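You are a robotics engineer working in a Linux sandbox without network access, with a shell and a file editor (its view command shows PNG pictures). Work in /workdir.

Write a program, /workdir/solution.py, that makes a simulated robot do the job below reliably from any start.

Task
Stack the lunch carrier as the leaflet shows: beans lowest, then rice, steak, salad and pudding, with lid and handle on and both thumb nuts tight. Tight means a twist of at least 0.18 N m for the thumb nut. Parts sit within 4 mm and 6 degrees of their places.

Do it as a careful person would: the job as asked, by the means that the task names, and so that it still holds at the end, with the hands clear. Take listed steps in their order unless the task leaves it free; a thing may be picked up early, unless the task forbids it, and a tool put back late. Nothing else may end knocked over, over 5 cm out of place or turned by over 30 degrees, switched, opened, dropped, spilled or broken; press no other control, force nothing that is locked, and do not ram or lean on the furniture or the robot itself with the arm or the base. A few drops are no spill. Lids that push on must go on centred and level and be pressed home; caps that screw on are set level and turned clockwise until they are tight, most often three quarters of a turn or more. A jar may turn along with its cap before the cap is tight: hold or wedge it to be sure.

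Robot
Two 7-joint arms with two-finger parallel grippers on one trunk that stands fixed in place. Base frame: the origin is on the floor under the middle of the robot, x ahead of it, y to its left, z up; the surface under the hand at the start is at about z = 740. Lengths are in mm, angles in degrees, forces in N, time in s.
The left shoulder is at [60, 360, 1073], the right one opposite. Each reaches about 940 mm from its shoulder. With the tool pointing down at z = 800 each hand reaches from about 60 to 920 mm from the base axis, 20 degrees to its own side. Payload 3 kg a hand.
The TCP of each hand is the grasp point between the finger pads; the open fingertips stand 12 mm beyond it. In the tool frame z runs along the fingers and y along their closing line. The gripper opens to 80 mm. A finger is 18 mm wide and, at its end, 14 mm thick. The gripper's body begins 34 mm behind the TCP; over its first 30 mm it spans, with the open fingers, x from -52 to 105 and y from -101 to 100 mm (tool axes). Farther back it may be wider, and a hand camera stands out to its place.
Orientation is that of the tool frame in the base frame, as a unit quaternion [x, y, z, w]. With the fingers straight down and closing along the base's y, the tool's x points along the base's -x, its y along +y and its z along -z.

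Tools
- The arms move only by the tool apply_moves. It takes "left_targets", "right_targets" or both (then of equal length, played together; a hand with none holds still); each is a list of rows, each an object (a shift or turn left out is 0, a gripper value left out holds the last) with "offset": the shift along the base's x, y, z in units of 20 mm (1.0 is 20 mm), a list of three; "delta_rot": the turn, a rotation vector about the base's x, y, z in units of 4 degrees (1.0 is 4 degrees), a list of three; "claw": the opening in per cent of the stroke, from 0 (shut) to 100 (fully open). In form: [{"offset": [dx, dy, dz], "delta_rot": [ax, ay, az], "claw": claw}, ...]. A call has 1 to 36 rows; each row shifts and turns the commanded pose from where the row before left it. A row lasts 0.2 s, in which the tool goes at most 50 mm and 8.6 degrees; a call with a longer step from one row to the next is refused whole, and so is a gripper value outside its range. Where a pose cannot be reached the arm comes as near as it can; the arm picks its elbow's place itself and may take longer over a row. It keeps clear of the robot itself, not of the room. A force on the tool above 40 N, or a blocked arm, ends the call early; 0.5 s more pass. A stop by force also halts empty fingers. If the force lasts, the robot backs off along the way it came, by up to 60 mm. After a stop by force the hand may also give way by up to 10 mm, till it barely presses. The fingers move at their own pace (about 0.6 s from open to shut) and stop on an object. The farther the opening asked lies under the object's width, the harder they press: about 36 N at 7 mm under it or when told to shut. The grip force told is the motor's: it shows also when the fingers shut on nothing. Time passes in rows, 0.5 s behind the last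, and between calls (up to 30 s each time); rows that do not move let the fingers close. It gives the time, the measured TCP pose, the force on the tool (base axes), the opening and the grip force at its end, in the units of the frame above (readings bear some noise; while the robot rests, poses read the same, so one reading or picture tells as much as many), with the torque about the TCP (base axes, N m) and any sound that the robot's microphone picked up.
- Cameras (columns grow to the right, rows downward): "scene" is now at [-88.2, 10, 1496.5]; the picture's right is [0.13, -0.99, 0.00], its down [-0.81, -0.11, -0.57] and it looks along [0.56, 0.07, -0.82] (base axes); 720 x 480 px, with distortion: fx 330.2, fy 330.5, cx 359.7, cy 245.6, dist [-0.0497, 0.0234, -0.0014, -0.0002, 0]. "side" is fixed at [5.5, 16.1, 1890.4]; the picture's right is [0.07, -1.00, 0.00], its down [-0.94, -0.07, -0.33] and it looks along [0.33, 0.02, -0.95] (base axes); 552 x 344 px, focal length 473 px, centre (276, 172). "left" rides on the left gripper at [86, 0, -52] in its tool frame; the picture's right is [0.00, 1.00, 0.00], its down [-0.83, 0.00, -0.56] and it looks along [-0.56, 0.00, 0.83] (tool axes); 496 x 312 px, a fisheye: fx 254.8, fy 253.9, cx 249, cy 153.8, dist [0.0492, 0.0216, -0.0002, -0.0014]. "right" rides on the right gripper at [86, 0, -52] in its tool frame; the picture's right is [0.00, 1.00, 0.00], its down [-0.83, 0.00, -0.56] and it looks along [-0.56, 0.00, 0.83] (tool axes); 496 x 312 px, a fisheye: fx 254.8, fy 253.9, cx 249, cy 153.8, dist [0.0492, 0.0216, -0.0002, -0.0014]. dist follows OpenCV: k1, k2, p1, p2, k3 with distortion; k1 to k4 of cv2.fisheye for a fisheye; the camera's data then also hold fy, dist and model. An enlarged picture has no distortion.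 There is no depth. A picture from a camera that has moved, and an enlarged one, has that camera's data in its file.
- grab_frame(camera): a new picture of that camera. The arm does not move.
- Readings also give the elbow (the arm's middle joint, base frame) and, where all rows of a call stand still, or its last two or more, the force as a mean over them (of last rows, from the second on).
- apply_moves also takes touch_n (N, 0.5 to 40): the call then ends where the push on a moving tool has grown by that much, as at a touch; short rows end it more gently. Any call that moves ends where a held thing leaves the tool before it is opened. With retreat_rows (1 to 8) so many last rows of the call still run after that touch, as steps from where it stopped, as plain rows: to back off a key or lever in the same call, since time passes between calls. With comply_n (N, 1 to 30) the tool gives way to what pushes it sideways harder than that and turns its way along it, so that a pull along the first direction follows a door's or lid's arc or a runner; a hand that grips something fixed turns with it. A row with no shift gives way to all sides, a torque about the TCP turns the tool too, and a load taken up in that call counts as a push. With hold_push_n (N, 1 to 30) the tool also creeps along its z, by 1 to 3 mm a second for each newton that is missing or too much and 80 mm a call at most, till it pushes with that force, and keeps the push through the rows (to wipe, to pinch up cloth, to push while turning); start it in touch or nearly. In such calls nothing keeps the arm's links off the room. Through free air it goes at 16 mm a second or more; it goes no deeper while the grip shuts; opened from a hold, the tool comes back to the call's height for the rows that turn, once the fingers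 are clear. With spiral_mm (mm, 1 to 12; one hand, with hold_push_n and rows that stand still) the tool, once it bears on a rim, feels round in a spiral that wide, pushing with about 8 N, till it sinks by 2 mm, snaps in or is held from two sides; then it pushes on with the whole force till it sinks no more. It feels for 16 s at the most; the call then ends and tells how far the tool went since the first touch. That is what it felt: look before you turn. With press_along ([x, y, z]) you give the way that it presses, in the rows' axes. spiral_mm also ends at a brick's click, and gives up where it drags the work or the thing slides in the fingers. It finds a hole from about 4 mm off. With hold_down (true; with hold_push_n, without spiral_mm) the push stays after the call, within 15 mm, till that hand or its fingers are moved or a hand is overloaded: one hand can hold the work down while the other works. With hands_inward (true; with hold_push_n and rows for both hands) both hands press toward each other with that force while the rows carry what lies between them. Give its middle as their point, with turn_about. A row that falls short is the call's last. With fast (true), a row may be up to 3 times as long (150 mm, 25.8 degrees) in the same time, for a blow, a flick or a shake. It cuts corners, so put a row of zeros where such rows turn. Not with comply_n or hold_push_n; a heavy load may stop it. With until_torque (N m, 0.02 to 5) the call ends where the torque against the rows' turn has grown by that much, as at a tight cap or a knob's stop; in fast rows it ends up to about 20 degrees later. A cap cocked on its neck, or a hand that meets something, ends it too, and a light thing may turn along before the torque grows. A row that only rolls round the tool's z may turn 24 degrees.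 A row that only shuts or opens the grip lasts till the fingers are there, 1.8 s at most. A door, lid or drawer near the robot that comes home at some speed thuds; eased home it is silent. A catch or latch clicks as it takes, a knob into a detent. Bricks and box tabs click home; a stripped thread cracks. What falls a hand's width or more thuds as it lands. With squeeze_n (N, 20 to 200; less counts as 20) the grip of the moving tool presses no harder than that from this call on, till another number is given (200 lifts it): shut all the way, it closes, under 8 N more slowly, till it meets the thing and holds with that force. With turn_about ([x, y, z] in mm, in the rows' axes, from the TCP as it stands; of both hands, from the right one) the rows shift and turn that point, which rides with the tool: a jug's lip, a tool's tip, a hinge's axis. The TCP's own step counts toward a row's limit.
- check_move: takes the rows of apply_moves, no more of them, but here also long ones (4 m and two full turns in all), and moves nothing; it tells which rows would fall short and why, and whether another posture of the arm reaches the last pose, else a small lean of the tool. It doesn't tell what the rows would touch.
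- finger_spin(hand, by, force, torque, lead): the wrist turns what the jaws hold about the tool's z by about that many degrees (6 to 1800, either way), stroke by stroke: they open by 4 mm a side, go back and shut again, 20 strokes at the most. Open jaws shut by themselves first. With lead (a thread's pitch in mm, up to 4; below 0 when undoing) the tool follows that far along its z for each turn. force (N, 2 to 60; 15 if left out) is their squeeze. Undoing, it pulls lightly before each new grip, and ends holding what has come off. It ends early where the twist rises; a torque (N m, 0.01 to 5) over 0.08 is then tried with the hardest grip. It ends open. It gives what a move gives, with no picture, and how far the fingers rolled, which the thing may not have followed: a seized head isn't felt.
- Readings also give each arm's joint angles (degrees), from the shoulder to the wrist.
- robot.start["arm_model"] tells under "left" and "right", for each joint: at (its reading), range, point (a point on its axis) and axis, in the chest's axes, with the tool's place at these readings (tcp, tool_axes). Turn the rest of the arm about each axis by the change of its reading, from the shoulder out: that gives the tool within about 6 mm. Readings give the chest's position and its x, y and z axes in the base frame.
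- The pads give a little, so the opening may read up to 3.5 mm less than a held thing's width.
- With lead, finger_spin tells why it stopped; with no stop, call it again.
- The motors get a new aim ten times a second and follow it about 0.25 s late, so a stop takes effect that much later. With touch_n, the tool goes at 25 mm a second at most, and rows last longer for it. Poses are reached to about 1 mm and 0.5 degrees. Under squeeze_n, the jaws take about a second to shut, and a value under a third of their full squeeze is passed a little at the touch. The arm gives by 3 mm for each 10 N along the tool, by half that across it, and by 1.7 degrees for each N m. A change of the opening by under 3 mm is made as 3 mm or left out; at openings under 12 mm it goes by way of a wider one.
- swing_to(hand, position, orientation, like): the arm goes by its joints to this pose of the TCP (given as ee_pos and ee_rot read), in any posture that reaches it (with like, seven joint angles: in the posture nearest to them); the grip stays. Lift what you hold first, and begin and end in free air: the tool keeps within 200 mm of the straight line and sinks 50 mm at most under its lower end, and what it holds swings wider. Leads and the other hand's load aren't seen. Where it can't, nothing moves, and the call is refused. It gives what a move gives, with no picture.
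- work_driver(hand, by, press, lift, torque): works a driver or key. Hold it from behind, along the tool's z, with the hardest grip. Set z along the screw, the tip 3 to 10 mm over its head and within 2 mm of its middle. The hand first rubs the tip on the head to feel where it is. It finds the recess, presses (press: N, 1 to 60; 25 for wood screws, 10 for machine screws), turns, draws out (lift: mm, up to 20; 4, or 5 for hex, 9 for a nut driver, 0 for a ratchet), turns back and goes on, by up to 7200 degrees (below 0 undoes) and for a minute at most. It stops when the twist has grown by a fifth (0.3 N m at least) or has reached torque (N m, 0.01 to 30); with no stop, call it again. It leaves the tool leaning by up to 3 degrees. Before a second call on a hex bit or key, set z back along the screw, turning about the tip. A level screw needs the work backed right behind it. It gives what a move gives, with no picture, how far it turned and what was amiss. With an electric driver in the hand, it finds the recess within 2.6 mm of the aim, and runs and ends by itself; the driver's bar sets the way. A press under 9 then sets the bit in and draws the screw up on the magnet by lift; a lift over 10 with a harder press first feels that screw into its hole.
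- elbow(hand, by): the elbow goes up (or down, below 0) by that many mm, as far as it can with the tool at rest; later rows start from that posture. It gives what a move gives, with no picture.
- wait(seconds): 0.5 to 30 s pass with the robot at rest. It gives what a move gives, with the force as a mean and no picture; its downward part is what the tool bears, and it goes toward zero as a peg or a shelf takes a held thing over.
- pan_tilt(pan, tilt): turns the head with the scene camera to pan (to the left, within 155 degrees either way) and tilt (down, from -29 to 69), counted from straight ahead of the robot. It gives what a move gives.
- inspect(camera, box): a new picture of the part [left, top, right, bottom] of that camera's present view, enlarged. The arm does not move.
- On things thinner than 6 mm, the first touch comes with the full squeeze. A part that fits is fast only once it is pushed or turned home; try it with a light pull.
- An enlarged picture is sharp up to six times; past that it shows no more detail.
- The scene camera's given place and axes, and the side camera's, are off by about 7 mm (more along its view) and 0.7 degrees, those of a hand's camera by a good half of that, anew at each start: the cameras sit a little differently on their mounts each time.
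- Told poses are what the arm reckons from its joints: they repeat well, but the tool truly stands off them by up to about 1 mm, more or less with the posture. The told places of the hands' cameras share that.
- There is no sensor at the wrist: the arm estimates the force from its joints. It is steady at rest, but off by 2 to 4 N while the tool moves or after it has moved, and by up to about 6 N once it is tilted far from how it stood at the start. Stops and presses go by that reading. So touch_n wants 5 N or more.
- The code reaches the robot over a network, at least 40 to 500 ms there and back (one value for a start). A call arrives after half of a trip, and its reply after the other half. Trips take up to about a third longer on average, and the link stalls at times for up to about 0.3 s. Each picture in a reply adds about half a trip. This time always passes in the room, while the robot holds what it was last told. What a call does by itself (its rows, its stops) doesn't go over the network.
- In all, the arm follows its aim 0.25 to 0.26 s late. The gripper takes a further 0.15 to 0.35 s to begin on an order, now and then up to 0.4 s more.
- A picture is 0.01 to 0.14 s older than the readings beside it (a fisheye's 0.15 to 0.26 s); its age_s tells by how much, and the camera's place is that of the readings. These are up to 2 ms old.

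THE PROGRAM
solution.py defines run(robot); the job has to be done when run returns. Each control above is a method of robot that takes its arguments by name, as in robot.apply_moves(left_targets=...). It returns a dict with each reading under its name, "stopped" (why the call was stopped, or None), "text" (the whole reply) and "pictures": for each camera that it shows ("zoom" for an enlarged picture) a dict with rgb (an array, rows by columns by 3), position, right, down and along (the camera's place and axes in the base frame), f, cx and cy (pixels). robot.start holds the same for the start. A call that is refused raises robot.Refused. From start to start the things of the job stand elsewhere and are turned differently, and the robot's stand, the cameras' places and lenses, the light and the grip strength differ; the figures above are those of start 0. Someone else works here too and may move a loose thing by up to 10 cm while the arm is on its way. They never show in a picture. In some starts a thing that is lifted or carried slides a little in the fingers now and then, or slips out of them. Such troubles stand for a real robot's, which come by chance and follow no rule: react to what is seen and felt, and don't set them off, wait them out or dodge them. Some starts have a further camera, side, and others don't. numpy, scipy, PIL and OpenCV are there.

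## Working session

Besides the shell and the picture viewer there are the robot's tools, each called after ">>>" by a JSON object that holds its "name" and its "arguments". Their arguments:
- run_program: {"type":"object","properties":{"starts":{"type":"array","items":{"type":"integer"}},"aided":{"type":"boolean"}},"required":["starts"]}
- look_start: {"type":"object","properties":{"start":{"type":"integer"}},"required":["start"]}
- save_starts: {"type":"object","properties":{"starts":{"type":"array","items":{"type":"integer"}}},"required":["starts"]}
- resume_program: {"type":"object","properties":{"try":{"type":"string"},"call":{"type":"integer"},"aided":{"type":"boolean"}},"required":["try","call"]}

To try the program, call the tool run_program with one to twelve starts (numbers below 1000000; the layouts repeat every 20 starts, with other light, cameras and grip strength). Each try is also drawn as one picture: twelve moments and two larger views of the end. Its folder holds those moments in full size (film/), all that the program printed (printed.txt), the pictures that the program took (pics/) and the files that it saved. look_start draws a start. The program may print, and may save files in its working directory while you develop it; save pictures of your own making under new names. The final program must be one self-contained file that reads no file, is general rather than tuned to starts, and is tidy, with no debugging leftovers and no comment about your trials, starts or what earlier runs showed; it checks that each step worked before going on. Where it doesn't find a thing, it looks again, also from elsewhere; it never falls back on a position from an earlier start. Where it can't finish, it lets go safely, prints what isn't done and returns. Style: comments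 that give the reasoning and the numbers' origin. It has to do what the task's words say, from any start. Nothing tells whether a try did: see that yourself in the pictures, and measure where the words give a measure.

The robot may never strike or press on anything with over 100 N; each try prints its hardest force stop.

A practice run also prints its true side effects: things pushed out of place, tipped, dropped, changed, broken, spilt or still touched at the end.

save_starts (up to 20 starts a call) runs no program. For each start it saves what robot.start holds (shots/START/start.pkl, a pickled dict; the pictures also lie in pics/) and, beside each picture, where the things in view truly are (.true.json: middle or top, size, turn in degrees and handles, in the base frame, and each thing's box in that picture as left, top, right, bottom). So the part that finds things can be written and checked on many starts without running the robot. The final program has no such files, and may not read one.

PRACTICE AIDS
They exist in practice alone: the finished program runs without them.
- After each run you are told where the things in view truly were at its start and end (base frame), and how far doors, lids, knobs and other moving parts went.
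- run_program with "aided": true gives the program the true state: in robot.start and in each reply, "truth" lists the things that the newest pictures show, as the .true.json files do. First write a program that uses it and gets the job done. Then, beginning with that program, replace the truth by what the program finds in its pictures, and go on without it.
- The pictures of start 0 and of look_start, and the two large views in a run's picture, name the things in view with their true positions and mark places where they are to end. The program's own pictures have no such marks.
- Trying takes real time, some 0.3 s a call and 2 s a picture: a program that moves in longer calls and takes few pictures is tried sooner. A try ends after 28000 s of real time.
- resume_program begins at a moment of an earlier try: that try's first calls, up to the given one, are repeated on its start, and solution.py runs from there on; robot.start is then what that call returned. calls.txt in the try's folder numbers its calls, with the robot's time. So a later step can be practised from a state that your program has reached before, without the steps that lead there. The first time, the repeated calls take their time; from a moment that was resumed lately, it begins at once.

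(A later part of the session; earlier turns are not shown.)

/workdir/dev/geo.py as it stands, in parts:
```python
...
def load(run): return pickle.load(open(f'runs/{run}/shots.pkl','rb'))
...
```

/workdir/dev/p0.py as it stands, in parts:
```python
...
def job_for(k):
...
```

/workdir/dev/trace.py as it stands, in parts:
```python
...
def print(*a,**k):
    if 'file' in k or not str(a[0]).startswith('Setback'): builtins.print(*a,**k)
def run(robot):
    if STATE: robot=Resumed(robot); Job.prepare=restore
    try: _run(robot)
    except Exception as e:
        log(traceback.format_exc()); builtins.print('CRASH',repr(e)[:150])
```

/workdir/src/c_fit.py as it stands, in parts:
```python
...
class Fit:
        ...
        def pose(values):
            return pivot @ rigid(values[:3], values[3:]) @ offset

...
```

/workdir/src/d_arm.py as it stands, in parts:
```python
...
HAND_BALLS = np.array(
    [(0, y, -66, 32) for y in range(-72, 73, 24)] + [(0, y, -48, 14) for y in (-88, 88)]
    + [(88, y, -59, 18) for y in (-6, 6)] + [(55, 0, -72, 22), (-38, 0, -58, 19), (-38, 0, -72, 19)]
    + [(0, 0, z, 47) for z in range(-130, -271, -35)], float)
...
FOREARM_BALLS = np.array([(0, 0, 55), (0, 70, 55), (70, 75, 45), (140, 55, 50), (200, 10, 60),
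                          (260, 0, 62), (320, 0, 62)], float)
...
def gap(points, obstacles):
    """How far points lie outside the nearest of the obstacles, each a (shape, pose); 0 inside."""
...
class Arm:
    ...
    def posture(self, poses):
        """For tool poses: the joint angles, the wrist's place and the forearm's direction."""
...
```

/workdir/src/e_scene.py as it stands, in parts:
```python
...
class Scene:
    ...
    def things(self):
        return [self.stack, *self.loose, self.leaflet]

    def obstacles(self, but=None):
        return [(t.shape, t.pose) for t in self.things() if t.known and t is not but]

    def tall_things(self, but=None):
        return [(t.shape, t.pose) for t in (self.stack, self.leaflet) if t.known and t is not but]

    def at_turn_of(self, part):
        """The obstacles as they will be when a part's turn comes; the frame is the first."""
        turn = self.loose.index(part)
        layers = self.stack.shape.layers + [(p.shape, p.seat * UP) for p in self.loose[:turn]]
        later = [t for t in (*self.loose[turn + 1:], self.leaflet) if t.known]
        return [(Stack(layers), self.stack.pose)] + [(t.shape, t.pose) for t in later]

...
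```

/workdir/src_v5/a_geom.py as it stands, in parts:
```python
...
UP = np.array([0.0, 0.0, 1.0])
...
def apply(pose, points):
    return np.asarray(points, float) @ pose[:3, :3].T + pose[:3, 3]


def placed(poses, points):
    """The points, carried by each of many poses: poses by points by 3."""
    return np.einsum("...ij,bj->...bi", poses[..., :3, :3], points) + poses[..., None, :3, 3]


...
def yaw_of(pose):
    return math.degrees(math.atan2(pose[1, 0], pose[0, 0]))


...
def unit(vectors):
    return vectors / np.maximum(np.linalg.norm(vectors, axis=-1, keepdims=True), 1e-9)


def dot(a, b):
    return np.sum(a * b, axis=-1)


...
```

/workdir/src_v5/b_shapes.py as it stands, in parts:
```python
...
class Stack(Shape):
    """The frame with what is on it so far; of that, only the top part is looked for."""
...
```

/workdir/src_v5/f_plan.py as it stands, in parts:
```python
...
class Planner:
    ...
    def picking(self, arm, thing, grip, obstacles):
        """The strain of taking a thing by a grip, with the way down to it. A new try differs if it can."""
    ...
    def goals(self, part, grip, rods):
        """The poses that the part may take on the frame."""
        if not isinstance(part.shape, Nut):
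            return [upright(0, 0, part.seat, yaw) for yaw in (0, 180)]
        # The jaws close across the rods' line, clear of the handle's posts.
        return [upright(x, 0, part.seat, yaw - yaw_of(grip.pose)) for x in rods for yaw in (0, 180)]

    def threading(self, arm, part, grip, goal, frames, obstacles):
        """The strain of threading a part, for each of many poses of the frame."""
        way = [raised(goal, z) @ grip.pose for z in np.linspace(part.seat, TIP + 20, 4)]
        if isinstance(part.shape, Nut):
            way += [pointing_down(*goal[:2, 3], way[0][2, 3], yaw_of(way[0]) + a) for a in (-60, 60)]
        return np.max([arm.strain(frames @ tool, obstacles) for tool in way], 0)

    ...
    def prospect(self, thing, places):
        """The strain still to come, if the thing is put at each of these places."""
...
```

```bash
cd /workdir && head -8 runs/028_start35/trace.txt | cut -c1-220; cat > dev/f1.py <<'EOF'
from p0 import *
import glob
def job_from(run,call=None):
    k=int(run.split('start')[1])%20; j=job_for(k); s=j.scene
    fs=sorted(glob.glob(f'runs/{run}/state*.pkl'),key=lambda f:int(f.split('state')[1][:-4]))
    S=pickle.load(open([f for f in fs if call is None or int(f.split('state')[1][:-4])<=call][-1],'rb'))
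    by={t.name:t for t in s.things()}
    for n,p in S['poses'].items(): by[n].pose=p; by[n].known=n not in S['unknown']
    s.stack.shape=Stack(s.stack.shape.layers+[(by[n].shape,b) for n,b in S['layers']]); s.loose=[p for p in s.loose if p.name in S['poses']]
    s.table,s.ground,s.free_rods=S['table'],S['ground'],S['free']
    for a in s.arms: a.wall=apply(s.leaflet.pose,(190,0,0))[0] if s.leaflet.known else np.inf
    s.working=next((a for a in s.arms if a.name==S['working']),None)
    return j
def why(arm,poses,obstacles,opening=None):
    joints, wrist, forearm = arm.posture(poses)
    span = np.linalg.norm(wrist - arm.shoulder, axis=-1)
    slack = np.minimum(joints - arm.ranges[:, 0], arm.ranges[:, 1] - joints)
    balls=HAND_BALLS
    inward = -arm.side * unit(np.cross(UP, (wrist - arm.shoulder)))
    centres = np.concatenate([placed(poses, balls[:, :3]), wrist[:, None]- FOREARM_BALLS[:, :1] * forearm[:, None]+ FOREARM_BALLS[:, 1:2] * inward[:, None]], 1)
    room = gap(centres, obstacles) - np.append(balls[:, 3], FOREARM_BALLS[:, 2])
    across = np.linalg.norm(centres[:, :len(balls), :2] - arm.shoulder[:2] * (1, -1), axis=-1) - balls[:, 3]
    f=lambda a:a.round().astype(int).tolist()
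    return dict(span=f(span),slack=f(slack.min(-1)),j=f(slack.argmin(-1)),room=f(room[:,:len(balls)].min(1)),fore=f(room[:,len(balls):].min(1)),across=f(across.min(1)),wall=f(arm.wall-np.maximum(centres[..., 0].max(1) + 40, poses[:, 0, 3] + 105)),side=f(100*np.abs(dot(poses[:, :3, 2], inward))))
if __name__=='__main__':
    j=job_from('028_start35'); s=j.scene; P=j.planner
    print([(t.name[:5],t.pose[:2,3].round().tolist(),round(yaw_of(t.pose))) for t in s.things()],s.arms[0].wall)
    print('prospect',P.prospect(s.stack,s.stack.pose[None]))
    part=s.loose[0]
    for arm in s.arms:
        print(arm.name,[round(float(P.picking(arm,part,g,s.at_turn_of(part))),1) for g in part.shape.grips])
        print(arm.name,[round(float(min(P.threading(arm,part,g,goal,s.stack.pose[None],s.tall_things())[0] for goal in P.goals(part,g,[]))),1) for g in part.shape.grips])
        print(arm.name,'holds',sorted(round(float(P.picking(arm,part,g,s.obstacles(part))),1) for g in part.shape.holds)[:5])
        g=part.shape.grips[0]; print(why(arm,(part.pose@g.pose)[None],s.obstacles(part)))
EOF
python3 dev/f1.py; grep -B3 -A3 "forearm leant" runs/028_start38/trace.txt | cut -c1-200; awk '$1>=505 && $1<=622' runs/028_start42/trace.txt | grep -v "aligned" | cut -c1-170 | head -50
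```

```text
11 t8/170 surveyed  unknown [] 
24 t61/234 calibrated r x [-4.52, 0.66, 1.43, 0.01, 0.05, -0.15, -0.09, -0.1, -0.51, 0.13] shares [0.96, 0.97, 0.91, 0.96, 0.99, 0.93]
39 t89/276 calibrated l x [0.31, 1.43, 1.72, 0.17, -0.06, -0.14, 0.26, -0.22, -0.72, 0.09] shares [0.91, 0.87, 0.9, 0.9, 0.98, 0.96]
39 t89/277 checkpoint  
39 t89/288 hold  bean pan cost inf
39 t89/288 setback neither hand can move the bean pan  
39 t89/292 hold  bean pan cost inf
39 t89/292 setback neither hand can move the bean pan  
[('frame', [374.0, -257.0], 104), ('bean ', [618.0, 338.0], 128), ('rice ', [670.0, -238.0], 88), ('steak', [416.0, 108.0], 144), ('salad', [421.0, 320.0], 164), ('puddi', [646.0, 110.0], 76), ('lid', [575.0, -400.0], 0), ('handl', [444.0, -17.0], 0), ('first', [330.0, -395.0], 0), ('secon', [536.0, -521.0], 0), ('leafl', [758.0, 316.0], -2)] 947.7935009843768
prospect [0.38420082]
left [0.0, 0.5, 0.5, inf, inf, inf, inf, inf, inf, 0.1, 0.7, 0.5]
left [inf, inf, inf, inf, inf, inf, inf, inf, inf, inf, inf, inf]
left holds [0.0, 0.0, 0.0, 0.0, 0.0]
{'span': [439], 'slack': [42], 'j': [3], 'room': [48], 'fore': [150], 'across': [740], 'wall': [263], 'side': [0]}
right [inf, inf, inf, inf, inf, inf, inf, inf, inf, inf, inf, inf]
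right [inf, inf, inf, inf, inf, inf, inf, inf, inf, inf, inf, inf]
right holds [inf, inf, inf, inf, inf]
{'span': [758], 'slack': [15], 'j': [6], 'room': [48], 'fore': [150], 'across': [438], 'wall': [263], 'side': [0]}
351 t589/1345 located r first thumb nut share 0.88 hole 1.00 ear 0.00 err [-1.6, -0.8, -0.5]  tilt 0.1/0 
353 t591/1350 located r first thumb nut share 0.92 hole 1.00 ear 0.00 err [-1.7, -0.8, -0.6]  tilt 0.3/0 
357 t598/1358 held r first thumb nut share 0.99 hole 1.00 ear 0.00 err [-0.9, -0.7, -1.5]  tilt 0.5/0 slid [-0.72, -0.12, -0.22, -0.15, -0.47, -0.0]
   ! 358 t601.5 swing_to  ['the right forearm leant on something, up to 4 N']
   ! 359 t603.8 apply_moves stopped in row 6 (right hand): the held thing left the tool; the comma ['the right forearm leant on something, up to 9 N', 'heard: thud']
   ! 360 t606.6 wait  ['heard: thud']
359 t604/1365 setback the first thumb nut slipped out of the fingers  at [588.0, -141.0, 1004.0] stack [447.0, -30.0] LANDED [([589.0, -140.0, 747.0], 0, -150.0), ([416.0, -313.0, 747.0], 0, -158.0)] 
384 t643/1440 examined l first thumb nut views 3 share 0.89 ear 0.00 e 902 err [0.3, 0.1, -1.8]  tilt 0.0/0 place [588.5, -136.5, 756.61]
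506 t763/1947 stroke l F [-0.5, 0.6, 2.9] T 0.04 w 26.4 g 43.8 z 979.9 yaw 29 turns 5.34 stopped 0.0
507 t765/1950 checkpoint  
507 t765/1951 plan l second thumb nut strain 1.70 lean 0 
512 t771/1962 stack l frame share 0.73 hole 0.77 ear 0.75 err [0.0, 0.4, -0.3] -0.5 tilt 0.2/0 
515 t774/1969 rod l frame share 0.88 hole 1.00 ear 0.00  off [-0.47, 0.23, -0.49]
515 t774/1969 rods l err [-0.1, 0.4, -1.3] -0.5 tilt 0.0/0 
522 t786/1988 located l second thumb nut share 0.95 hole 1.00 ear 0.00 err [0.2, 0.7, 0.2]  tilt 0.1/0 
524 t788/1992 located l second thumb nut share 0.96 hole 1.00 ear 0.00 err [0.3, 0.8, 0.3]  tilt 0.1/0 
526 t790/1997 setback the fingers don't get to the second thumb nut  
550 t826/2073 examined l second thumb nut views 3 share 0.91 ear 0.00 e 976 err [-0.2, 1.2, -1.6]  tilt 0.1/0 place [306.5, -381.5, 757.17]
550 t826/2073 plan l second thumb nut strain 1.69 lean 0 
555 t839/2091 stack l frame share 0.76 hole 0.83 ear 0.68 err [-0.1, 0.3, -0.3] -0.4 tilt 0.2/0 
558 t842/2101 rod l frame share 0.91 hole 1.00 ear 0.00  off [-0.19, 0.43, -0.34]
558 t842/2101 rods l err [-0.2, 0.5, -1.2] -0.4 tilt 0.0/0 
565 t855/2119 located l second thumb nut share 0.91 hole 1.00 ear 0.00 err [0.5, 0.9, 0.0]  tilt 0.1/0 
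567 t857/2123 located l second thumb nut share 0.93 hole 1.00 ear 0.00 err [0.5, 0.8, -0.3]  tilt 0.1/0 
571 t863/2136 held l second thumb nut share 0.96 hole 1.00 ear 0.00 err [-0.1, 1.0, -1.2]  tilt 0.6/0 slid [-0.37, 0.02, 0.34, 0.04, -0.51, 0.0]
576 t873/2163 frame l frame share 0.60 hole 0.35 ear 0.61 err [0.1, 0.4, -0.6] -0.7 tilt 0.2/0 n 368.0
578 t875/2168 held l second thumb nut share 0.95 hole 1.00 ear 0.00 err [-0.2, 0.1, -0.6]  tilt 0.1/0 slid [-0.34, 0.01, 0.06, 0.07, -0.09, -0.0]
581 t878/2179 held l second thumb nut share 0.68 hole 0.97 ear 0.00 err [0.3, -4.2, -3.3]  tilt 1.8/0 slid [-4.16, -0.02, 2.42, 0.23, -1.68, -0.0]
581 t878/2179 entered l off [[-0.46, -3.95, -11.11]] shift [0.0, 0.0]
584 t881/2182 held l second thumb nut share 0.96 hole 1.00 ear 0.00 err [0.2, -0.1, -1.0]  tilt 1.4/2 slid [3.82, -0.05, -2.32, -0.25, 1.46, -0.0]
586 t883/2185 held l second thumb nut share 0.95 hole 1.00 ear 0.00 err [0.1, 0.4, -0.6]  tilt 0.2/1 slid [0.29, 0.09, -0.23, 0.22, 0.15, -0.0]
588 t885/2189 held l second thumb nut share 0.95 hole 1.00 ear 0.00 err [0.9, 0.3, -1.1]  tilt 0.5/1 slid [0.12, -0.01, -0.13, -0.05, 0.28, -0.0]
588 t885/2189 entered l off [[0.09, 0.14, -0.97]] shift [-1.3, 0.0]
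591 t888/2195 held l second thumb nut share 0.93 hole 1.00 ear 0.00 err [0.6, -0.1, -1.3]  tilt 0.7/0 slid [-0.22, -0.02, 0.2, -0.11, -0.39, -0.0]
593 t891/2209 held l second thumb nut share 0.63 hole 0.87 ear 0.00 err [0.6, -4.9, -4.0]  tilt 1.7/0 slid [-4.86, -0.05, 2.75, 0.01, -1.43, -0.0]
593 t891/2209 entered l off [[-0.08, -5.9, -11.82]] shift [1.3, 0.0]
596 t894/2218 held l second thumb nut share 0.98 hole 1.00 ear 0.00 err [0.7, 0.3, -1.2]  tilt 1.7/2 slid [4.61, -0.02, -2.74, -0.21, 1.44, -0.0]
598 t895/2224 held l second thumb nut share 0.96 hole 1.00 ear 0.00 err [0.8, 0.1, -0.5]  tilt 0.4/1 slid [0.31, 0.05, -0.24, 0.09, 0.17, 0.0]
601 t898/2237 held l second thumb nut share 0.93 hole 1.00 ear 0.00 err [0.5, 0.9, -0.6]  tilt 0.6/0 slid [0.13, 0.04, -0.12, 0.28, 0.21, -0.0]
601 t898/2237 entered l off [[-0.61, 0.35, -2.38]] shift [0.0, 1.3]
604 t901/2246 held l second thumb nut share 0.97 hole 1.00 ear 0.00 err [0.7, 0.9, -0.7]  tilt 0.1/0 slid [-0.02, -0.02, 0.02, -0.13, -0.0, -0.0]
606 t904/2258 held l second thumb nut share 0.63 hole 0.83 ear 0.00 err [0.2, -5.7, -3.3]  tilt 2.2/0 slid [-5.37, -0.1, 3.12, -0.09, -2.02, -0.0]
606 t904/2258 entered l off [[0.82, -5.47, -12.09]] shift [0.0, -1.3]
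609 t907/2268 held l second thumb nut share 0.97 hole 1.00 ear 0.00 err [-0.0, -0.3, -1.3]  tilt 1.9/2 slid [4.76, 0.03, -2.88, -0.18, 1.6, -0.0]
611 t908/2274 held l second thumb nut share 0.95 hole 1.00 ear 0.00 err [-0.0, -0.2, -1.2]  tilt 0.5/1 slid [0.3, 0.02, -0.21, 0.14, 0.27, 0.0]
614 t912/2286 held l second thumb nut share 0.91 hole 1.00 ear 0.00 err [0.2, 0.4, -1.1]  tilt 0.1/0 slid [0.12, 0.06, -0.14, 0.26, 0.12, -0.0]
614 t912/2286 entered l off [[0.33, -0.54, 0.05]] shift [-2.6, 0.0]
617 t914/2295 held l second thumb nut share 0.96 hole 1.00 ear 0.00 err [-0.0, 0.5, -0.3]  tilt 0.2/0 slid [-0.04, -0.01, 0.06, -0.19, -0.14, -0.0]
619 t917/2306 held l second thumb nut share 0.96 hole 1.00 ear 0.00 err [-0.0, 0.3, -0.9]  tilt 0.3/1 slid [0.07, 0.01, -0.06, 0.09, 0.05, -0.0]
619 t917/2306 entered l off [[0.3, 0.26, 0.24]] shift [2.6, 0.0]
620 t919/2309 setback the second thumb nut catches on a rod's tip  
621 t920/2313 spot l at [375.0, -300.0, 739.17] lean 0.55 tilt 0.0
```

```bash
cd /workdir && wc -l src/*.py && cat src/f_plan.py
```

```text
   101 src/a_geom.py
   321 src/b_shapes.py
   373 src/c_fit.py
   291 src/d_arm.py
   282 src/e_scene.py
   188 src/f_plan.py
   484 src/g_job.py
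  2040 total


# --------------------------------------------------------------------------------------------
# Choosing hands, grips and ways
# --------------------------------------------------------------------------------------------

# goal is the part's pose in the frame's own frame.
Plan = collections.namedtuple("Plan", "strain arm grip goal")
NO_PLAN = Plan(np.inf, None, None, None)


class Planner:
    def __init__(self, scene):
        self.scene = scene

    def picking(self, arm, thing, grip, obstacles):
        """The strain of taking a thing by a grip, with the way down to it. A new try differs if it can."""
        tool = thing.pose @ grip.pose
        own = gap(placed(tool, HAND_BALLS[:, :3]), [(thing.shape, thing.pose)]) - HAND_BALLS[:, 3]
        lowest = min(hand_height(tool) - 2, fingertips_height(tool, grip.opening))
        if lean_of(tool) > 42 or lowest < self.scene.table + 1 or own.min() < 0:
            return np.inf
        near = tool @ rigid((0, 0, -45))
        way = [tool] + [arm.within_reach(shifted(near, z * UP)) for z in (0, 55, 125)]
        tried = sum(0.15 + 0.5 * (g is grip) for a, g in thing.tries if a is arm)
        return arm.strain(np.array(way), obstacles, grip.opening).max() + lean_of(tool) / 20 + tried

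    def goals(self, part, grip, rods):
        """The poses that the part may take on the frame."""
        if not isinstance(part.shape, Nut):
            return [upright(0, 0, part.seat, yaw) for yaw in (0, 180)]
        # The jaws close across the rods' line, clear of the handle's posts.
        return [upright(x, 0, part.seat, yaw - yaw_of(grip.pose)) for x in rods for yaw in (0, 180)]

    def threading(self, arm, part, grip, goal, frames, obstacles):
        """The strain of threading a part, for each of many poses of the frame."""
        way = [raised(goal, z) @ grip.pose for z in np.linspace(part.seat, TIP + 20, 4)]
        if isinstance(part.shape, Nut):
            way += [pointing_down(*goal[:2, 3], way[0][2, 3], yaw_of(way[0]) + a) for a in (-60, 60)]
        return np.max([arm.strain(frames @ tool, obstacles) for tool in way], 0)

    def plan(self, part):
        """The easiest way to bring a part straight onto the frame; its arm is None if there is none."""
        scene, best, obstacles = self.scene, NO_PLAN, self.scene.at_turn_of(part)
        for arm, grip in itertools.product(scene.arms, part.shape.grips) if scene.stands(part.pose) else []:
            pick = self.picking(arm, part, grip, obstacles) + 0.05 * (arm is not scene.working)
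            for goal in self.goals(part, grip, scene.free_rods) if pick < best.strain else []:
                first, last = (arm.posture(pose @ grip.pose)[0][6] for pose in (part.pose, scene.stack.pose @ goal))
                strain = pick + abs(last - first) / 2000 + self.threading(
                    arm, part, grip, goal, scene.stack.pose[None], scene.tall_things())[0]
                if strain < best.strain:
                    best = Plan(strain, arm, grip, goal)
        return best

    def threading_at_best(self, arms, part, rods, frames, obstacles):
        """The least strain with which one of the arms threads a part, for many poses of the frame."""
        grips = part.shape.grips[:3] if isinstance(part.shape, Nut) else part.shape.grips
        return np.min([self.threading(arm, part, grip, goal, frames, obstacles)
                       for arm in arms for grip in grips for goal in self.goals(part, grip, rods)], 0)

    def prospect(self, thing, places):
        """The strain still to come, if the thing is put at each of these places."""
        scene, tall = self.scene, self.scene.tall_things(thing)
        if thing is scene.stack:
            pan, lid, handle, nut = scene.loose[0], *scene.loose[-4:-1]
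            jobs = [(pan, []), (lid, []), (handle, []), (nut, [ROD]), (nut, [-ROD])]
            return np.max([self.threading_at_best(scene.arms, *job, places, tall) for job in jobs], 0)
        places = np.array([upright(*p[:2, 3], scene.table, yaw_of(p)) for p in places])
        grips = [grip for grip in thing.shape.grips if lean_of(grip.pose) < 1][:4]
        then = scene.at_turn_of(thing)
        return np.min([arm.strain(places @ grip.pose, then) + onward for arm in scene.arms for onward in
                       self.threading_at_best([arm], thing, scene.free_rods, scene.stack.pose[None], tall)
                       for grip in grips], 0)

    def misplaced(self):
        """The first thing that has to be moved while the frame is still empty and light, if any."""
        scene = self.scene
        if len(scene.stack.tries) < 3 and self.prospect(scene.stack, scene.stack.pose[None])[0] > 1.2:
            return scene.stack
        return next((part for part in scene.loose
                     if part.known and len(part.tries) < 4 and self.plan(part) is NO_PLAN), None)

    # ---- Moving a thing on the table ----

    def stance(self, shape, held, opening):
        """The tool pose that sets a held part on the table as upright as the hand's bulk allows.

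        The part's middle is then over the origin, and the fingers lean toward x.
        """
        up, back = held[:3, 2], -UP
        full = math.degrees(math.acos(np.clip(dot(up, back), -1, 1)))
        # A part that is quite upside down is turned over with the camera going up.
        axis = unit(np.cross(back, up if full < 150 else (1, 0, 0)))
        for lean in np.arange(min(full, 100), -2, -2):
            tool = pointing_down(0, 0, 0, 0) @ rigid(turn=-lean * axis)
            tool = turned(tool, -math.degrees(math.atan2(tool[1, 2], tool[0, 2])))
            hull = apply(tool @ held, shape.hull)
            lowest = min(hull[:, 2].min(), fingertips_height(tool, opening))
            tool = shifted(tool, (*-shape.middle(tool @ held)[:2], self.scene.table - lowest))
            if hand_height(tool) > self.scene.table + 3.5:
                break
        return tool

    def spot(self, arm, thing, held, opening):
        """Where to set a held thing down: (cost, tool pose). Near, roomy and easy to go on from."""
        scene, stance = self.scene, self.stance(thing.shape, held, opening)
        others = scene.obstacles(thing)
        # A part that is let go at a tilt falls flat, and needs room for that.
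        room = 6 + min(tilt_of(stance @ held), 60)
        spots = (grid(25, 600, 700, 0).reshape(-1, 3) + (600, 0, scene.table + 5))
        spots = spots[(scene.inland(spots) > 0) & (gap(spots, others) > thing.shape.core + room)]
        spots = spots[np.argsort(np.linalg.norm(spots - thing.pose[:3, 3], axis=1))][:240]
        headings = np.degrees(np.arctan2(*(spots - arm.shoulder)[:, 1::-1].T))
        tools = np.array([upright(x, y, 0, heading + a) @ stance for (x, y, _), heading in zip(spots, headings)
                          for a in range(0, 360, 30)]).reshape(-1, 4, 4)
        cost = (tightness(gap(placed(tools @ held, thing.shape.hull), others).min(1) - room, 50)
                + np.linalg.norm((tools @ held - thing.pose)[:, :2, 3], axis=1) / 400)
        for more in (lambda t: arm.strain(t, others, opening), lambda t: 2 * self.prospect(thing, t @ held)):
            tools, cost = tools[np.isfinite(cost)], cost[np.isfinite(cost)]
            if not len(tools):
                return np.inf, None
            cost = cost + more(tools)
        return cost.min(), tools[cost.argmin()]

    def hold(self, thing):
        """The arm and the grip with which a thing is best moved to a spot, and set upright there."""
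        options = []
        for arm, grip in itertools.product(self.scene.arms, thing.shape.holds):
            strain = self.picking(arm, thing, grip, self.scene.obstacles(thing))
            if strain < np.inf:
                held = inverse(grip.pose)
                tilt = tilt_of(self.stance(thing.shape, held, grip.opening) @ held)
                options.append((strain + (tilt / 22) ** 2, arm, grip))
        best = np.inf, None, None
        for arm in self.scene.arms:
            for cost, _, grip in sorted((o for o in options if o[1] is arm), key=lambda o: o[0])[:3]:
                if cost < best[0]:
                    cost += self.spot(arm, thing, inverse(grip.pose), grip.opening)[0]
                    best = min(best, (cost, arm, grip), key=lambda o: o[0])
        trace("hold", best[1], part=thing, cost=best[0], grip=best[2])
        if best[1] is None:
            raise Setback(f"neither hand can move the {thing.name}")
        return best[1:]

    # ---- Carrying ----

    def lift(self, thing):
        """How far a thing is lifted to pass over the other loose parts, by 18 mm."""
        tops = [apply(t.pose, t.shape.hull)[:, 2].max() for t in self.scene.loose if t.known and t is not thing]
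        return max([self.scene.table + 14, *tops]) - self.scene.table + 18

    def passable(self, arm, thing, way):
        """Whether the arm and the part in its hand get past everything on this way."""
        scene, others = self.scene, self.scene.obstacles(thing)
        hull = placed(way[1:] @ arm.held, thing.shape.hull)
        return (np.isfinite(arm.strain(way[1:], others)).all() and gap(hull, others).min() > 6
                and gap(hull, scene.tall_things(thing)).min() > 18 and hull[..., 2].min() > scene.table + 12)

    def exposure(self, arm, thing, way):
        """From 0 to 1 for each tool pose: how near to other things the held part would fall."""
        shadow = placed(way @ arm.held, thing.shape.hull) * (1, 1, 0) + (self.scene.table + 3) * UP
        near = np.clip(1 - gap(shadow, self.scene.obstacles(thing)).min(1) / 60, 0, 1)
        # What falls may bounce on by 100 mm and more, so the table's edges count too.
        return np.maximum(near, np.clip(0.75 - self.scene.inland((way @ arm.held)[:, :3, 3]) / 130, 0, 1))

    def foot(self, arm, thing, target):
        """Where the held part rises on its way to a high pose, or None if right here.

        A careful carrier keeps it low as long as may be, and lifts it over bare table.
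        """
        def length(way):
            return np.linalg.norm(np.diff((way @ arm.held)[:, :2, 3], axis=0), axis=1).sum()

        def risk(low, high):
            return (length(low) * (0.2 + self.exposure(arm, thing, low).mean())
                    + 600 * self.exposure(arm, thing, low[-1:])[0]
                    + 2 * length(high) * (0.5 + self.exposure(arm, thing, high).mean()))

        here = arm.pose
        best = risk(here[None], arm.arc(here, target, 8)), None
        for distance, angle in itertools.product((110, 145, 185, 230, 280), range(0, 360, 20)):
            foot = raised(shifted(target, upright(0, 0, 0, angle)[:3, 0] * distance), here[2, 3])
            low = arm.arc(here, foot, 10)
            up = np.array([arm.within_reach(raised(foot, z)) for z in np.linspace(foot[2, 3], target[2, 3], 5)])
            cost = risk(low, arm.arc(foot, target, 6))
            if cost < best[0] and self.passable(arm, thing, np.vstack([low, up])):
                best = cost, foot
        return best[1]
```

```bash
cd /workdir && cat src/d_arm.py
```

```text
# --------------------------------------------------------------------------------------------
# The arms
# --------------------------------------------------------------------------------------------

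TABLE = 740.0    # about; the hands' cameras measure it
# Link lengths, read off arm_model: upper arm, the elbow's jog off both axes, forearm, the
# wrist's offset from the tool's axis, and from there to the TCP.
UPPER, JOG, FORE, WRIST, HAND = 316.0, 82.5, 384.0, 88.0, 207.0
# From shoulder to wrist: 5 degrees short of the elbow's stop, and 10 mm short of full stretch.
SPAN = (242.0, 710.0)
# The told place of a hand's camera in the tool's frame.
LENS = rigid((86.4, 0, -51.9), (0, -34.2, 0)) @ rigid(turn=(0, 0, 90))
# Balls (x, y, z, radius) in the tool's frame that cover the gripper, its camera and the wrist.
HAND_BALLS = np.array(
    [(0, y, -66, 32) for y in range(-72, 73, 24)] + [(0, y, -48, 14) for y in (-88, 88)]
    + [(88, y, -59, 18) for y in (-6, 6)] + [(55, 0, -72, 22), (-38, 0, -58, 19), (-38, 0, -72, 19)]
    + [(0, 0, z, 47) for z in range(-130, -271, -35)], float)
# Balls (back from the wrist, toward the robot's middle, radius) that cover the forearm.
FOREARM_BALLS = np.array([(0, 0, 55), (0, 70, 55), (70, 75, 45), (140, 55, 50), (200, 10, 60),
                          (260, 0, 62), (320, 0, 62)], float)


class Setback(Exception):
    """A step went wrong, in a way that a new look and a new try may mend."""


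class Slip(Setback):
    """The held part has left the fingers."""


class Lost(Setback):
    """A thing is nowhere to be seen."""


class Link:
    """The robot's controls, with its newest readings."""

    def __init__(self, robot):
        self.robot, self.readings = robot, dict(robot.start)

    def call(self, control, **arguments):
        try:
            reply = getattr(self.robot, control)(**arguments)
        except self.robot.Refused as refusal:
            raise Setback(f"{control} was refused: {refusal}") from refusal
        self.readings.update(reply)
        return reply

    def zoom(self, camera, box):
        return self.call("inspect", camera=camera, box=[int(b) for b in box])["pictures"]["zoom"]


def gap(points, obstacles):
    """How far points lie outside the nearest of the obstacles, each a (shape, pose); 0 inside."""
    least = np.full(np.shape(points)[:-1], np.inf)
    for shape, pose in obstacles:
        local = apply(inverse(pose), points)
        for low, high, is_round in shape.bulk:
            outside = np.maximum(np.maximum(low - local, local - high), 0)
            if is_round:
                radial = np.linalg.norm(local[..., :2] - (low + high)[:2] / 2, axis=-1)
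                outside[..., 0], outside[..., 1] = np.maximum(radial - high[1], 0), 0
            least = np.minimum(least, np.linalg.norm(outside, axis=-1))
    return least


def tightness(margin, ample):
    """0 where a margin is ample, rising to 1 as it runs out, and inf beyond."""
    return np.where(margin < 0, np.inf, np.clip(1 - margin / ample, 0, 1) ** 2)


def hand_height(poses):
    """The height of the gripper's lowest point, fingers apart."""
    return (placed(poses, HAND_BALLS[:, :3])[..., 2] - HAND_BALLS[:, 3]).min(-1)


def fingertips_height(pose, opening):
    return apply(pose, list(itertools.product((9, -9), (opening / 2 + 14, -opening / 2 - 14), [12])))[:, 2].min()


class Arm:
    """One arm, always kept in the upright plane through its shoulder and its hand.

    Left to itself the elbow drifts, as the hand turns, into postures that sweep the forearm
    over the table. So the arm travels by swings to known postures, and rows serve only for
    upright lines and short shifts, which keep the posture.
    """

    def __init__(self, link, name):
        self.link, self.name = link, name
        self.side = 1 if name == "left" else -1
        model = link.readings["arm_model"][name]
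        self.shoulder = np.add(link.readings["chest position"], model["point"][0])
        self.ranges = np.array(model["range"])
        self.fisheye = link.robot.start["pictures"][name]
        self.mount = np.eye(4)    # the camera's true pose, in the frame of its told one
        self.trim = np.eye(4)     # the tool's pose by the last picture, in that of its told one
        self.held = None          # the pose of the held part in the tool's frame
        self.load = None          # the (thing, grip) that it holds, or held last
        self.wall = np.inf        # the x that it has to stay short of

    def read(self, what):
        return self.link.readings[f"{self.name}_{what}"]

    @property
    def told(self):
        return rigid(self.read("ee_pos"), Rotation.from_quat(self.read("ee_rot")).as_rotvec(degrees=True))

    @property
    def pose(self):
        return self.told @ self.trim

    # ---- Postures ----

    def posture(self, poses):
        """For tool poses: the joint angles, the wrist's place and the forearm's direction."""
        flange = poses[..., :3, 3] - HAND * poses[..., :3, 2] - self.shoulder
        out = unit(flange * (1, 1, 0))
        pitch = np.arctan2(dot(poses[..., :3, 2], out), -poses[..., 2, 2])
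        ahead = dot(flange, out) - WRIST * np.cos(pitch)
        above = flange[..., 2] - WRIST * np.sin(pitch)
        span, upper, fore = np.hypot(ahead, above), math.hypot(UPPER, JOG), math.hypot(FORE, JOG)

        def corner(side, opposite):
            return np.arccos(np.clip((side ** 2 + span ** 2 - opposite ** 2) / (2 * side * span), -1, 1))

        rise = np.arctan2(above, ahead)
        upper_rise = rise + corner(upper, fore) + math.atan2(JOG, UPPER)
        fore_rise = rise - corner(fore, upper) - math.atan2(JOG, FORE)
        heading = np.arctan2(out[..., 1], out[..., 0])
        onward = np.cos(pitch)[..., None] * out + np.sin(pitch)[..., None] * UP
        roll = self.side * np.arctan2(dot(poses[..., :3, 0], np.cross(UP, out)), dot(poses[..., :3, 0], onward)) - np.pi
        joints = np.degrees(np.stack(
            [-self.side * heading, np.pi / 2 - upper_rise, 0 * span, upper_rise - fore_rise,
             0 * span, fore_rise + np.pi / 2 - pitch, roll], -1))
        middle = self.ranges.mean(1)
        wrist = self.shoulder + ahead[..., None] * out + above[..., None] * UP
        forearm = np.cos(fore_rise)[..., None] * out + np.sin(fore_rise)[..., None] * UP
        return middle + wrap(joints - middle), wrist, forearm

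    def within_reach(self, pose):
        """The pose, moved toward or away from the shoulder as far as the arm's span demands."""
        off = self.posture(pose)[1] - self.shoulder
        ahead = math.hypot(*off[:2])
        least, most = (math.sqrt(max(s ** 2 - off[2] ** 2, 0)) for s in (SPAN[0] + 3, SPAN[1] - 3))
        # With the wrist under 170 mm ahead of the shoulder, the hand would meet the upper arm.
        return shifted(pose, (np.clip(ahead, max(least, 170), most) - ahead) * unit(off * (1, 1, 0)))

    def strain(self, poses, obstacles, opening=None):
        """What speaks against each tool pose: 0 if nothing, up to 1 for each tight spot, or inf.

        obstacles are (shape, pose). The fingers count only if their opening is given.
        """
        joints, wrist, forearm = self.posture(poses)
        span = np.linalg.norm(wrist - self.shoulder, axis=-1)
        slack = np.minimum(joints - self.ranges[:, 0], self.ranges[:, 1] - joints).min(-1)
        balls = HAND_BALLS if opening is None else np.vstack([HAND_BALLS] + [
            [(0, y * (opening / 2 + 7), 2, 9), (0, y * (opening / 2 + 12), -20, 13)] for y in (1, -1)])
        inward = -self.side * unit(np.cross(UP, (wrist - self.shoulder)))
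        centres = np.concatenate([placed(poses, balls[:, :3]), wrist[:, None]
                                  - FOREARM_BALLS[:, :1] * forearm[:, None]
                                  + FOREARM_BALLS[:, 1:2] * inward[:, None]], 1)
        # The hand may lean out of the arm's plane by 30 degrees. The elbow makes up for that
        # in a way of its own, which moves the forearm by up to 75 mm.
        sideways = np.abs(dot(poses[:, :3, 2], inward))
        room = gap(centres, obstacles) - np.append(balls[:, 3], FOREARM_BALLS[:, 2])
        room[:, len(balls):] = np.minimum(
            room[:, len(balls):], centres[:, len(balls):, 2] - TABLE - FOREARM_BALLS[:, 2]) - 150 * sideways[:, None]
        # The robot itself keeps a hand about 160 mm from the other arm's shoulder.
        across = np.linalg.norm(centres[:, :len(balls), :2] - self.shoulder[:2] * (1, -1), axis=-1) - balls[:, 3]
        # On its way to a pose the hand may roll, with its camera 105 mm off its axis.
        ahead = np.maximum(centres[..., 0].max(1) + 40, poses[:, 0, 3] + 105)
        return (tightness(room.min(1), 30) + tightness(self.wall - ahead, 30) + tightness(slack - 3, 20) + tightness(span - SPAN[0], 40)
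                + tightness(SPAN[1] - span, 50) + tightness(across.min(1) - 175, 100)
                + tightness(0.55 - sideways, 0.4))

    # ---- Moves ----

    def command(self, control, may_stop=False, **arguments):
        stopped = self.link.call(control, **arguments)["stopped"]
        if self.held is not None and (self.read("grip_width") < 2 or "left the tool" in (stopped or "")):
            thing = self.load[0]
            thing.pose, self.held = self.pose @ self.held, None
            raise Slip(f"the {thing.name} slipped out of the fingers")
        if stopped and not may_stop:
            raise Setback(f"the {self.name} arm was stopped: {stopped}")
        return bool(stopped)

    def rows(self, rows, may_stop=False, **options):
        """Play rows, in calls of 36 at the most. Returns whether they were stopped."""
        return any(self.command("apply_moves", may_stop, **{f"{self.name}_targets": rows[k:k + 36]}, **options)
                   for k in range(0, len(rows), 36))

    def glide(self, target, step=30.0, touch=None, bend=False):
        """Go straight to a pose, step mm a row; with bend, keep within reach on the way.

        With touch (N) the move ends where it meets something, and returns whether it did.
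        """
        start = self.pose
        shift, turn = step_between(start, target)
        count = math.ceil(max(np.linalg.norm(shift) / step, np.linalg.norm(turn) / 6, 1))
        way = [rigid(start[:3, 3] + t * shift, t * turn) @ shifted(start, -start[:3, 3])
               for t in np.arange(1, count + 1) / count]
        way = [start] + [self.within_reach(pose) if bend else pose for pose in way]
        steps = [step_between(a, b) for a, b in zip(way, way[1:])]
        # The last row stands still, so that a fisheye's late picture shows the hand at rest.
        rows = [dict(offset=(s / 20).tolist(), delta_rot=(t / 4).tolist()) for s, t in steps] + [{}]
        return self.rows(rows, True, touch_n=touch) if touch else self.rows(rows)

    def rise(self, z):
        if self.pose[2, 3] < z - 5:
            self.glide(raised(self.pose, z), bend=True)

    def arc(self, start, end, fineness=1):
        """The poses along a swing: heading, reach, height, roll and lean change evenly.

        A swing sags as the elbow opens or the hand leans; between these poses, 150 mm and
        25 degrees apart at the most, that is under 10 mm.
        """
        def polar(pose):
            out, joints = pose[:3, 3] - self.shoulder, self.posture(pose)[0]
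            yaw = self.side * (joints[6] - joints[0]) + 180
            lean = step_between(np.eye(4), inverse(pointing_down(*pose[:3, 3], yaw)) @ pose)[1]
            return np.array([math.degrees(math.atan2(out[1], out[0])), math.hypot(*out[:2]), pose[2, 3], yaw, *lean])

        stops = [polar(start), polar(end)]
        # Rolling at a strong lean would tilt the hand out of the arm's plane: it travels upright.
        if np.linalg.norm(stops[1][4:] - stops[0][4:]) > 25:
            stops[1:1] = [stop * (1, 1, 1, 1, 0, 0, 0) for stop in stops if np.linalg.norm(stop[4:]) > 12]
        way = stops[:1]
        for a, b in zip(stops, stops[1:]):
            legs = math.ceil(max(abs(b[1] - a[1]) / 150, np.linalg.norm(b[4:] - a[4:]) / 25, 1))
            way += list(np.linspace(a, b, fineness * legs + 1)[1:])
        return np.array([pointing_down(*apply(upright(*self.shoulder[:2], z, heading), (reach, 0, 0)), yaw)
                         @ rigid(turn=lean) for heading, reach, z, yaw, *lean in way])

    def swing(self, target):
        """Swing to a pose, in free air."""
        for pose in self.arc(self.pose, self.within_reach(target))[1:]:
            pose = self.within_reach(pose)
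            self.command("swing_to", hand=self.name, position=pose[:3, 3].tolist(),
                         orientation=Rotation.from_matrix(pose[:3, :3]).as_quat().tolist(),
                         like=self.posture(pose)[0].tolist())

    def around(self, heading, reach, z, roll=180):
        """A pose at a reach from the shoulder, heading degrees out to this arm's own side."""
        place = apply(upright(*self.shoulder[:2], z, self.side * heading), (reach, 0, 0))
        return pointing_down(*place, self.side * (heading + roll))

    def claw(self, opening):
        """Set the fingers' opening, in mm of their 80 mm stroke."""
        self.rows([{"claw": opening / 0.8}])

    def roll(self, angle, step):
        """Rows that turn the tool about its own z, by step degrees a row at the most."""
        count = math.ceil(abs(angle) / step)
        return [{"delta_rot": (self.told[:3, 2] * angle / count / 4).tolist()}] * count

    # ---- Pictures ----

    def view(self, box):
        picture = self.link.zoom(self.name, box)
        # The camera's told pose follows the tool more truly than the told TCP does.
        tool = camera_pose(picture) @ inverse(LENS)
        self.trim = inverse(self.told) @ tool
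        return View(picture, self.mount, tool, self.read("grip_width"))

    def pixels(self, points):
        """Where points lie in the fisheye's own picture."""
        seen = apply(inverse(self.pose @ LENS @ self.mount), points)
        angle = np.minimum(np.arctan2(np.hypot(*seen[:, :2].T), seen[:, 2]), 1.3)
        lens = self.fisheye
        radius = angle * np.polyval([*lens["dist"][::-1], 1], angle ** 2)
        return unit(seen[:, :2]) * radius[:, None] * (lens["f"], lens["fy"]) + (lens["cx"], lens["cy"])

    def look(self, points, margin):
        """An enlarged picture of the points, with a margin (mm) round them."""
        pixels = self.pixels(np.vstack([points + margin * k * axis for axis in np.eye(3)[:2] for k in (1, -1)]))
        size = np.array(self.fisheye["rgb"].shape[1::-1])
        low, high = np.clip([pixels.min(0), pixels.max(0)], 0, size)
        # Boxes under 110 px are enlarged over 4.5 times, which only blurs the edges.
        half = np.maximum(high - low, 110) / 2
        middle = np.clip((low + high) / 2, half, size - half)
        return self.view([*(middle - half), *(middle + half)])

    def outline(self, shape, pose):
        """The points of a shape's edges, in the base frame."""
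        eye = apply(inverse(pose) @ self.pose, LENS[:3, 3])
        return apply(pose, np.vstack([edge.points for edge in shape.edges(eye)]))
```

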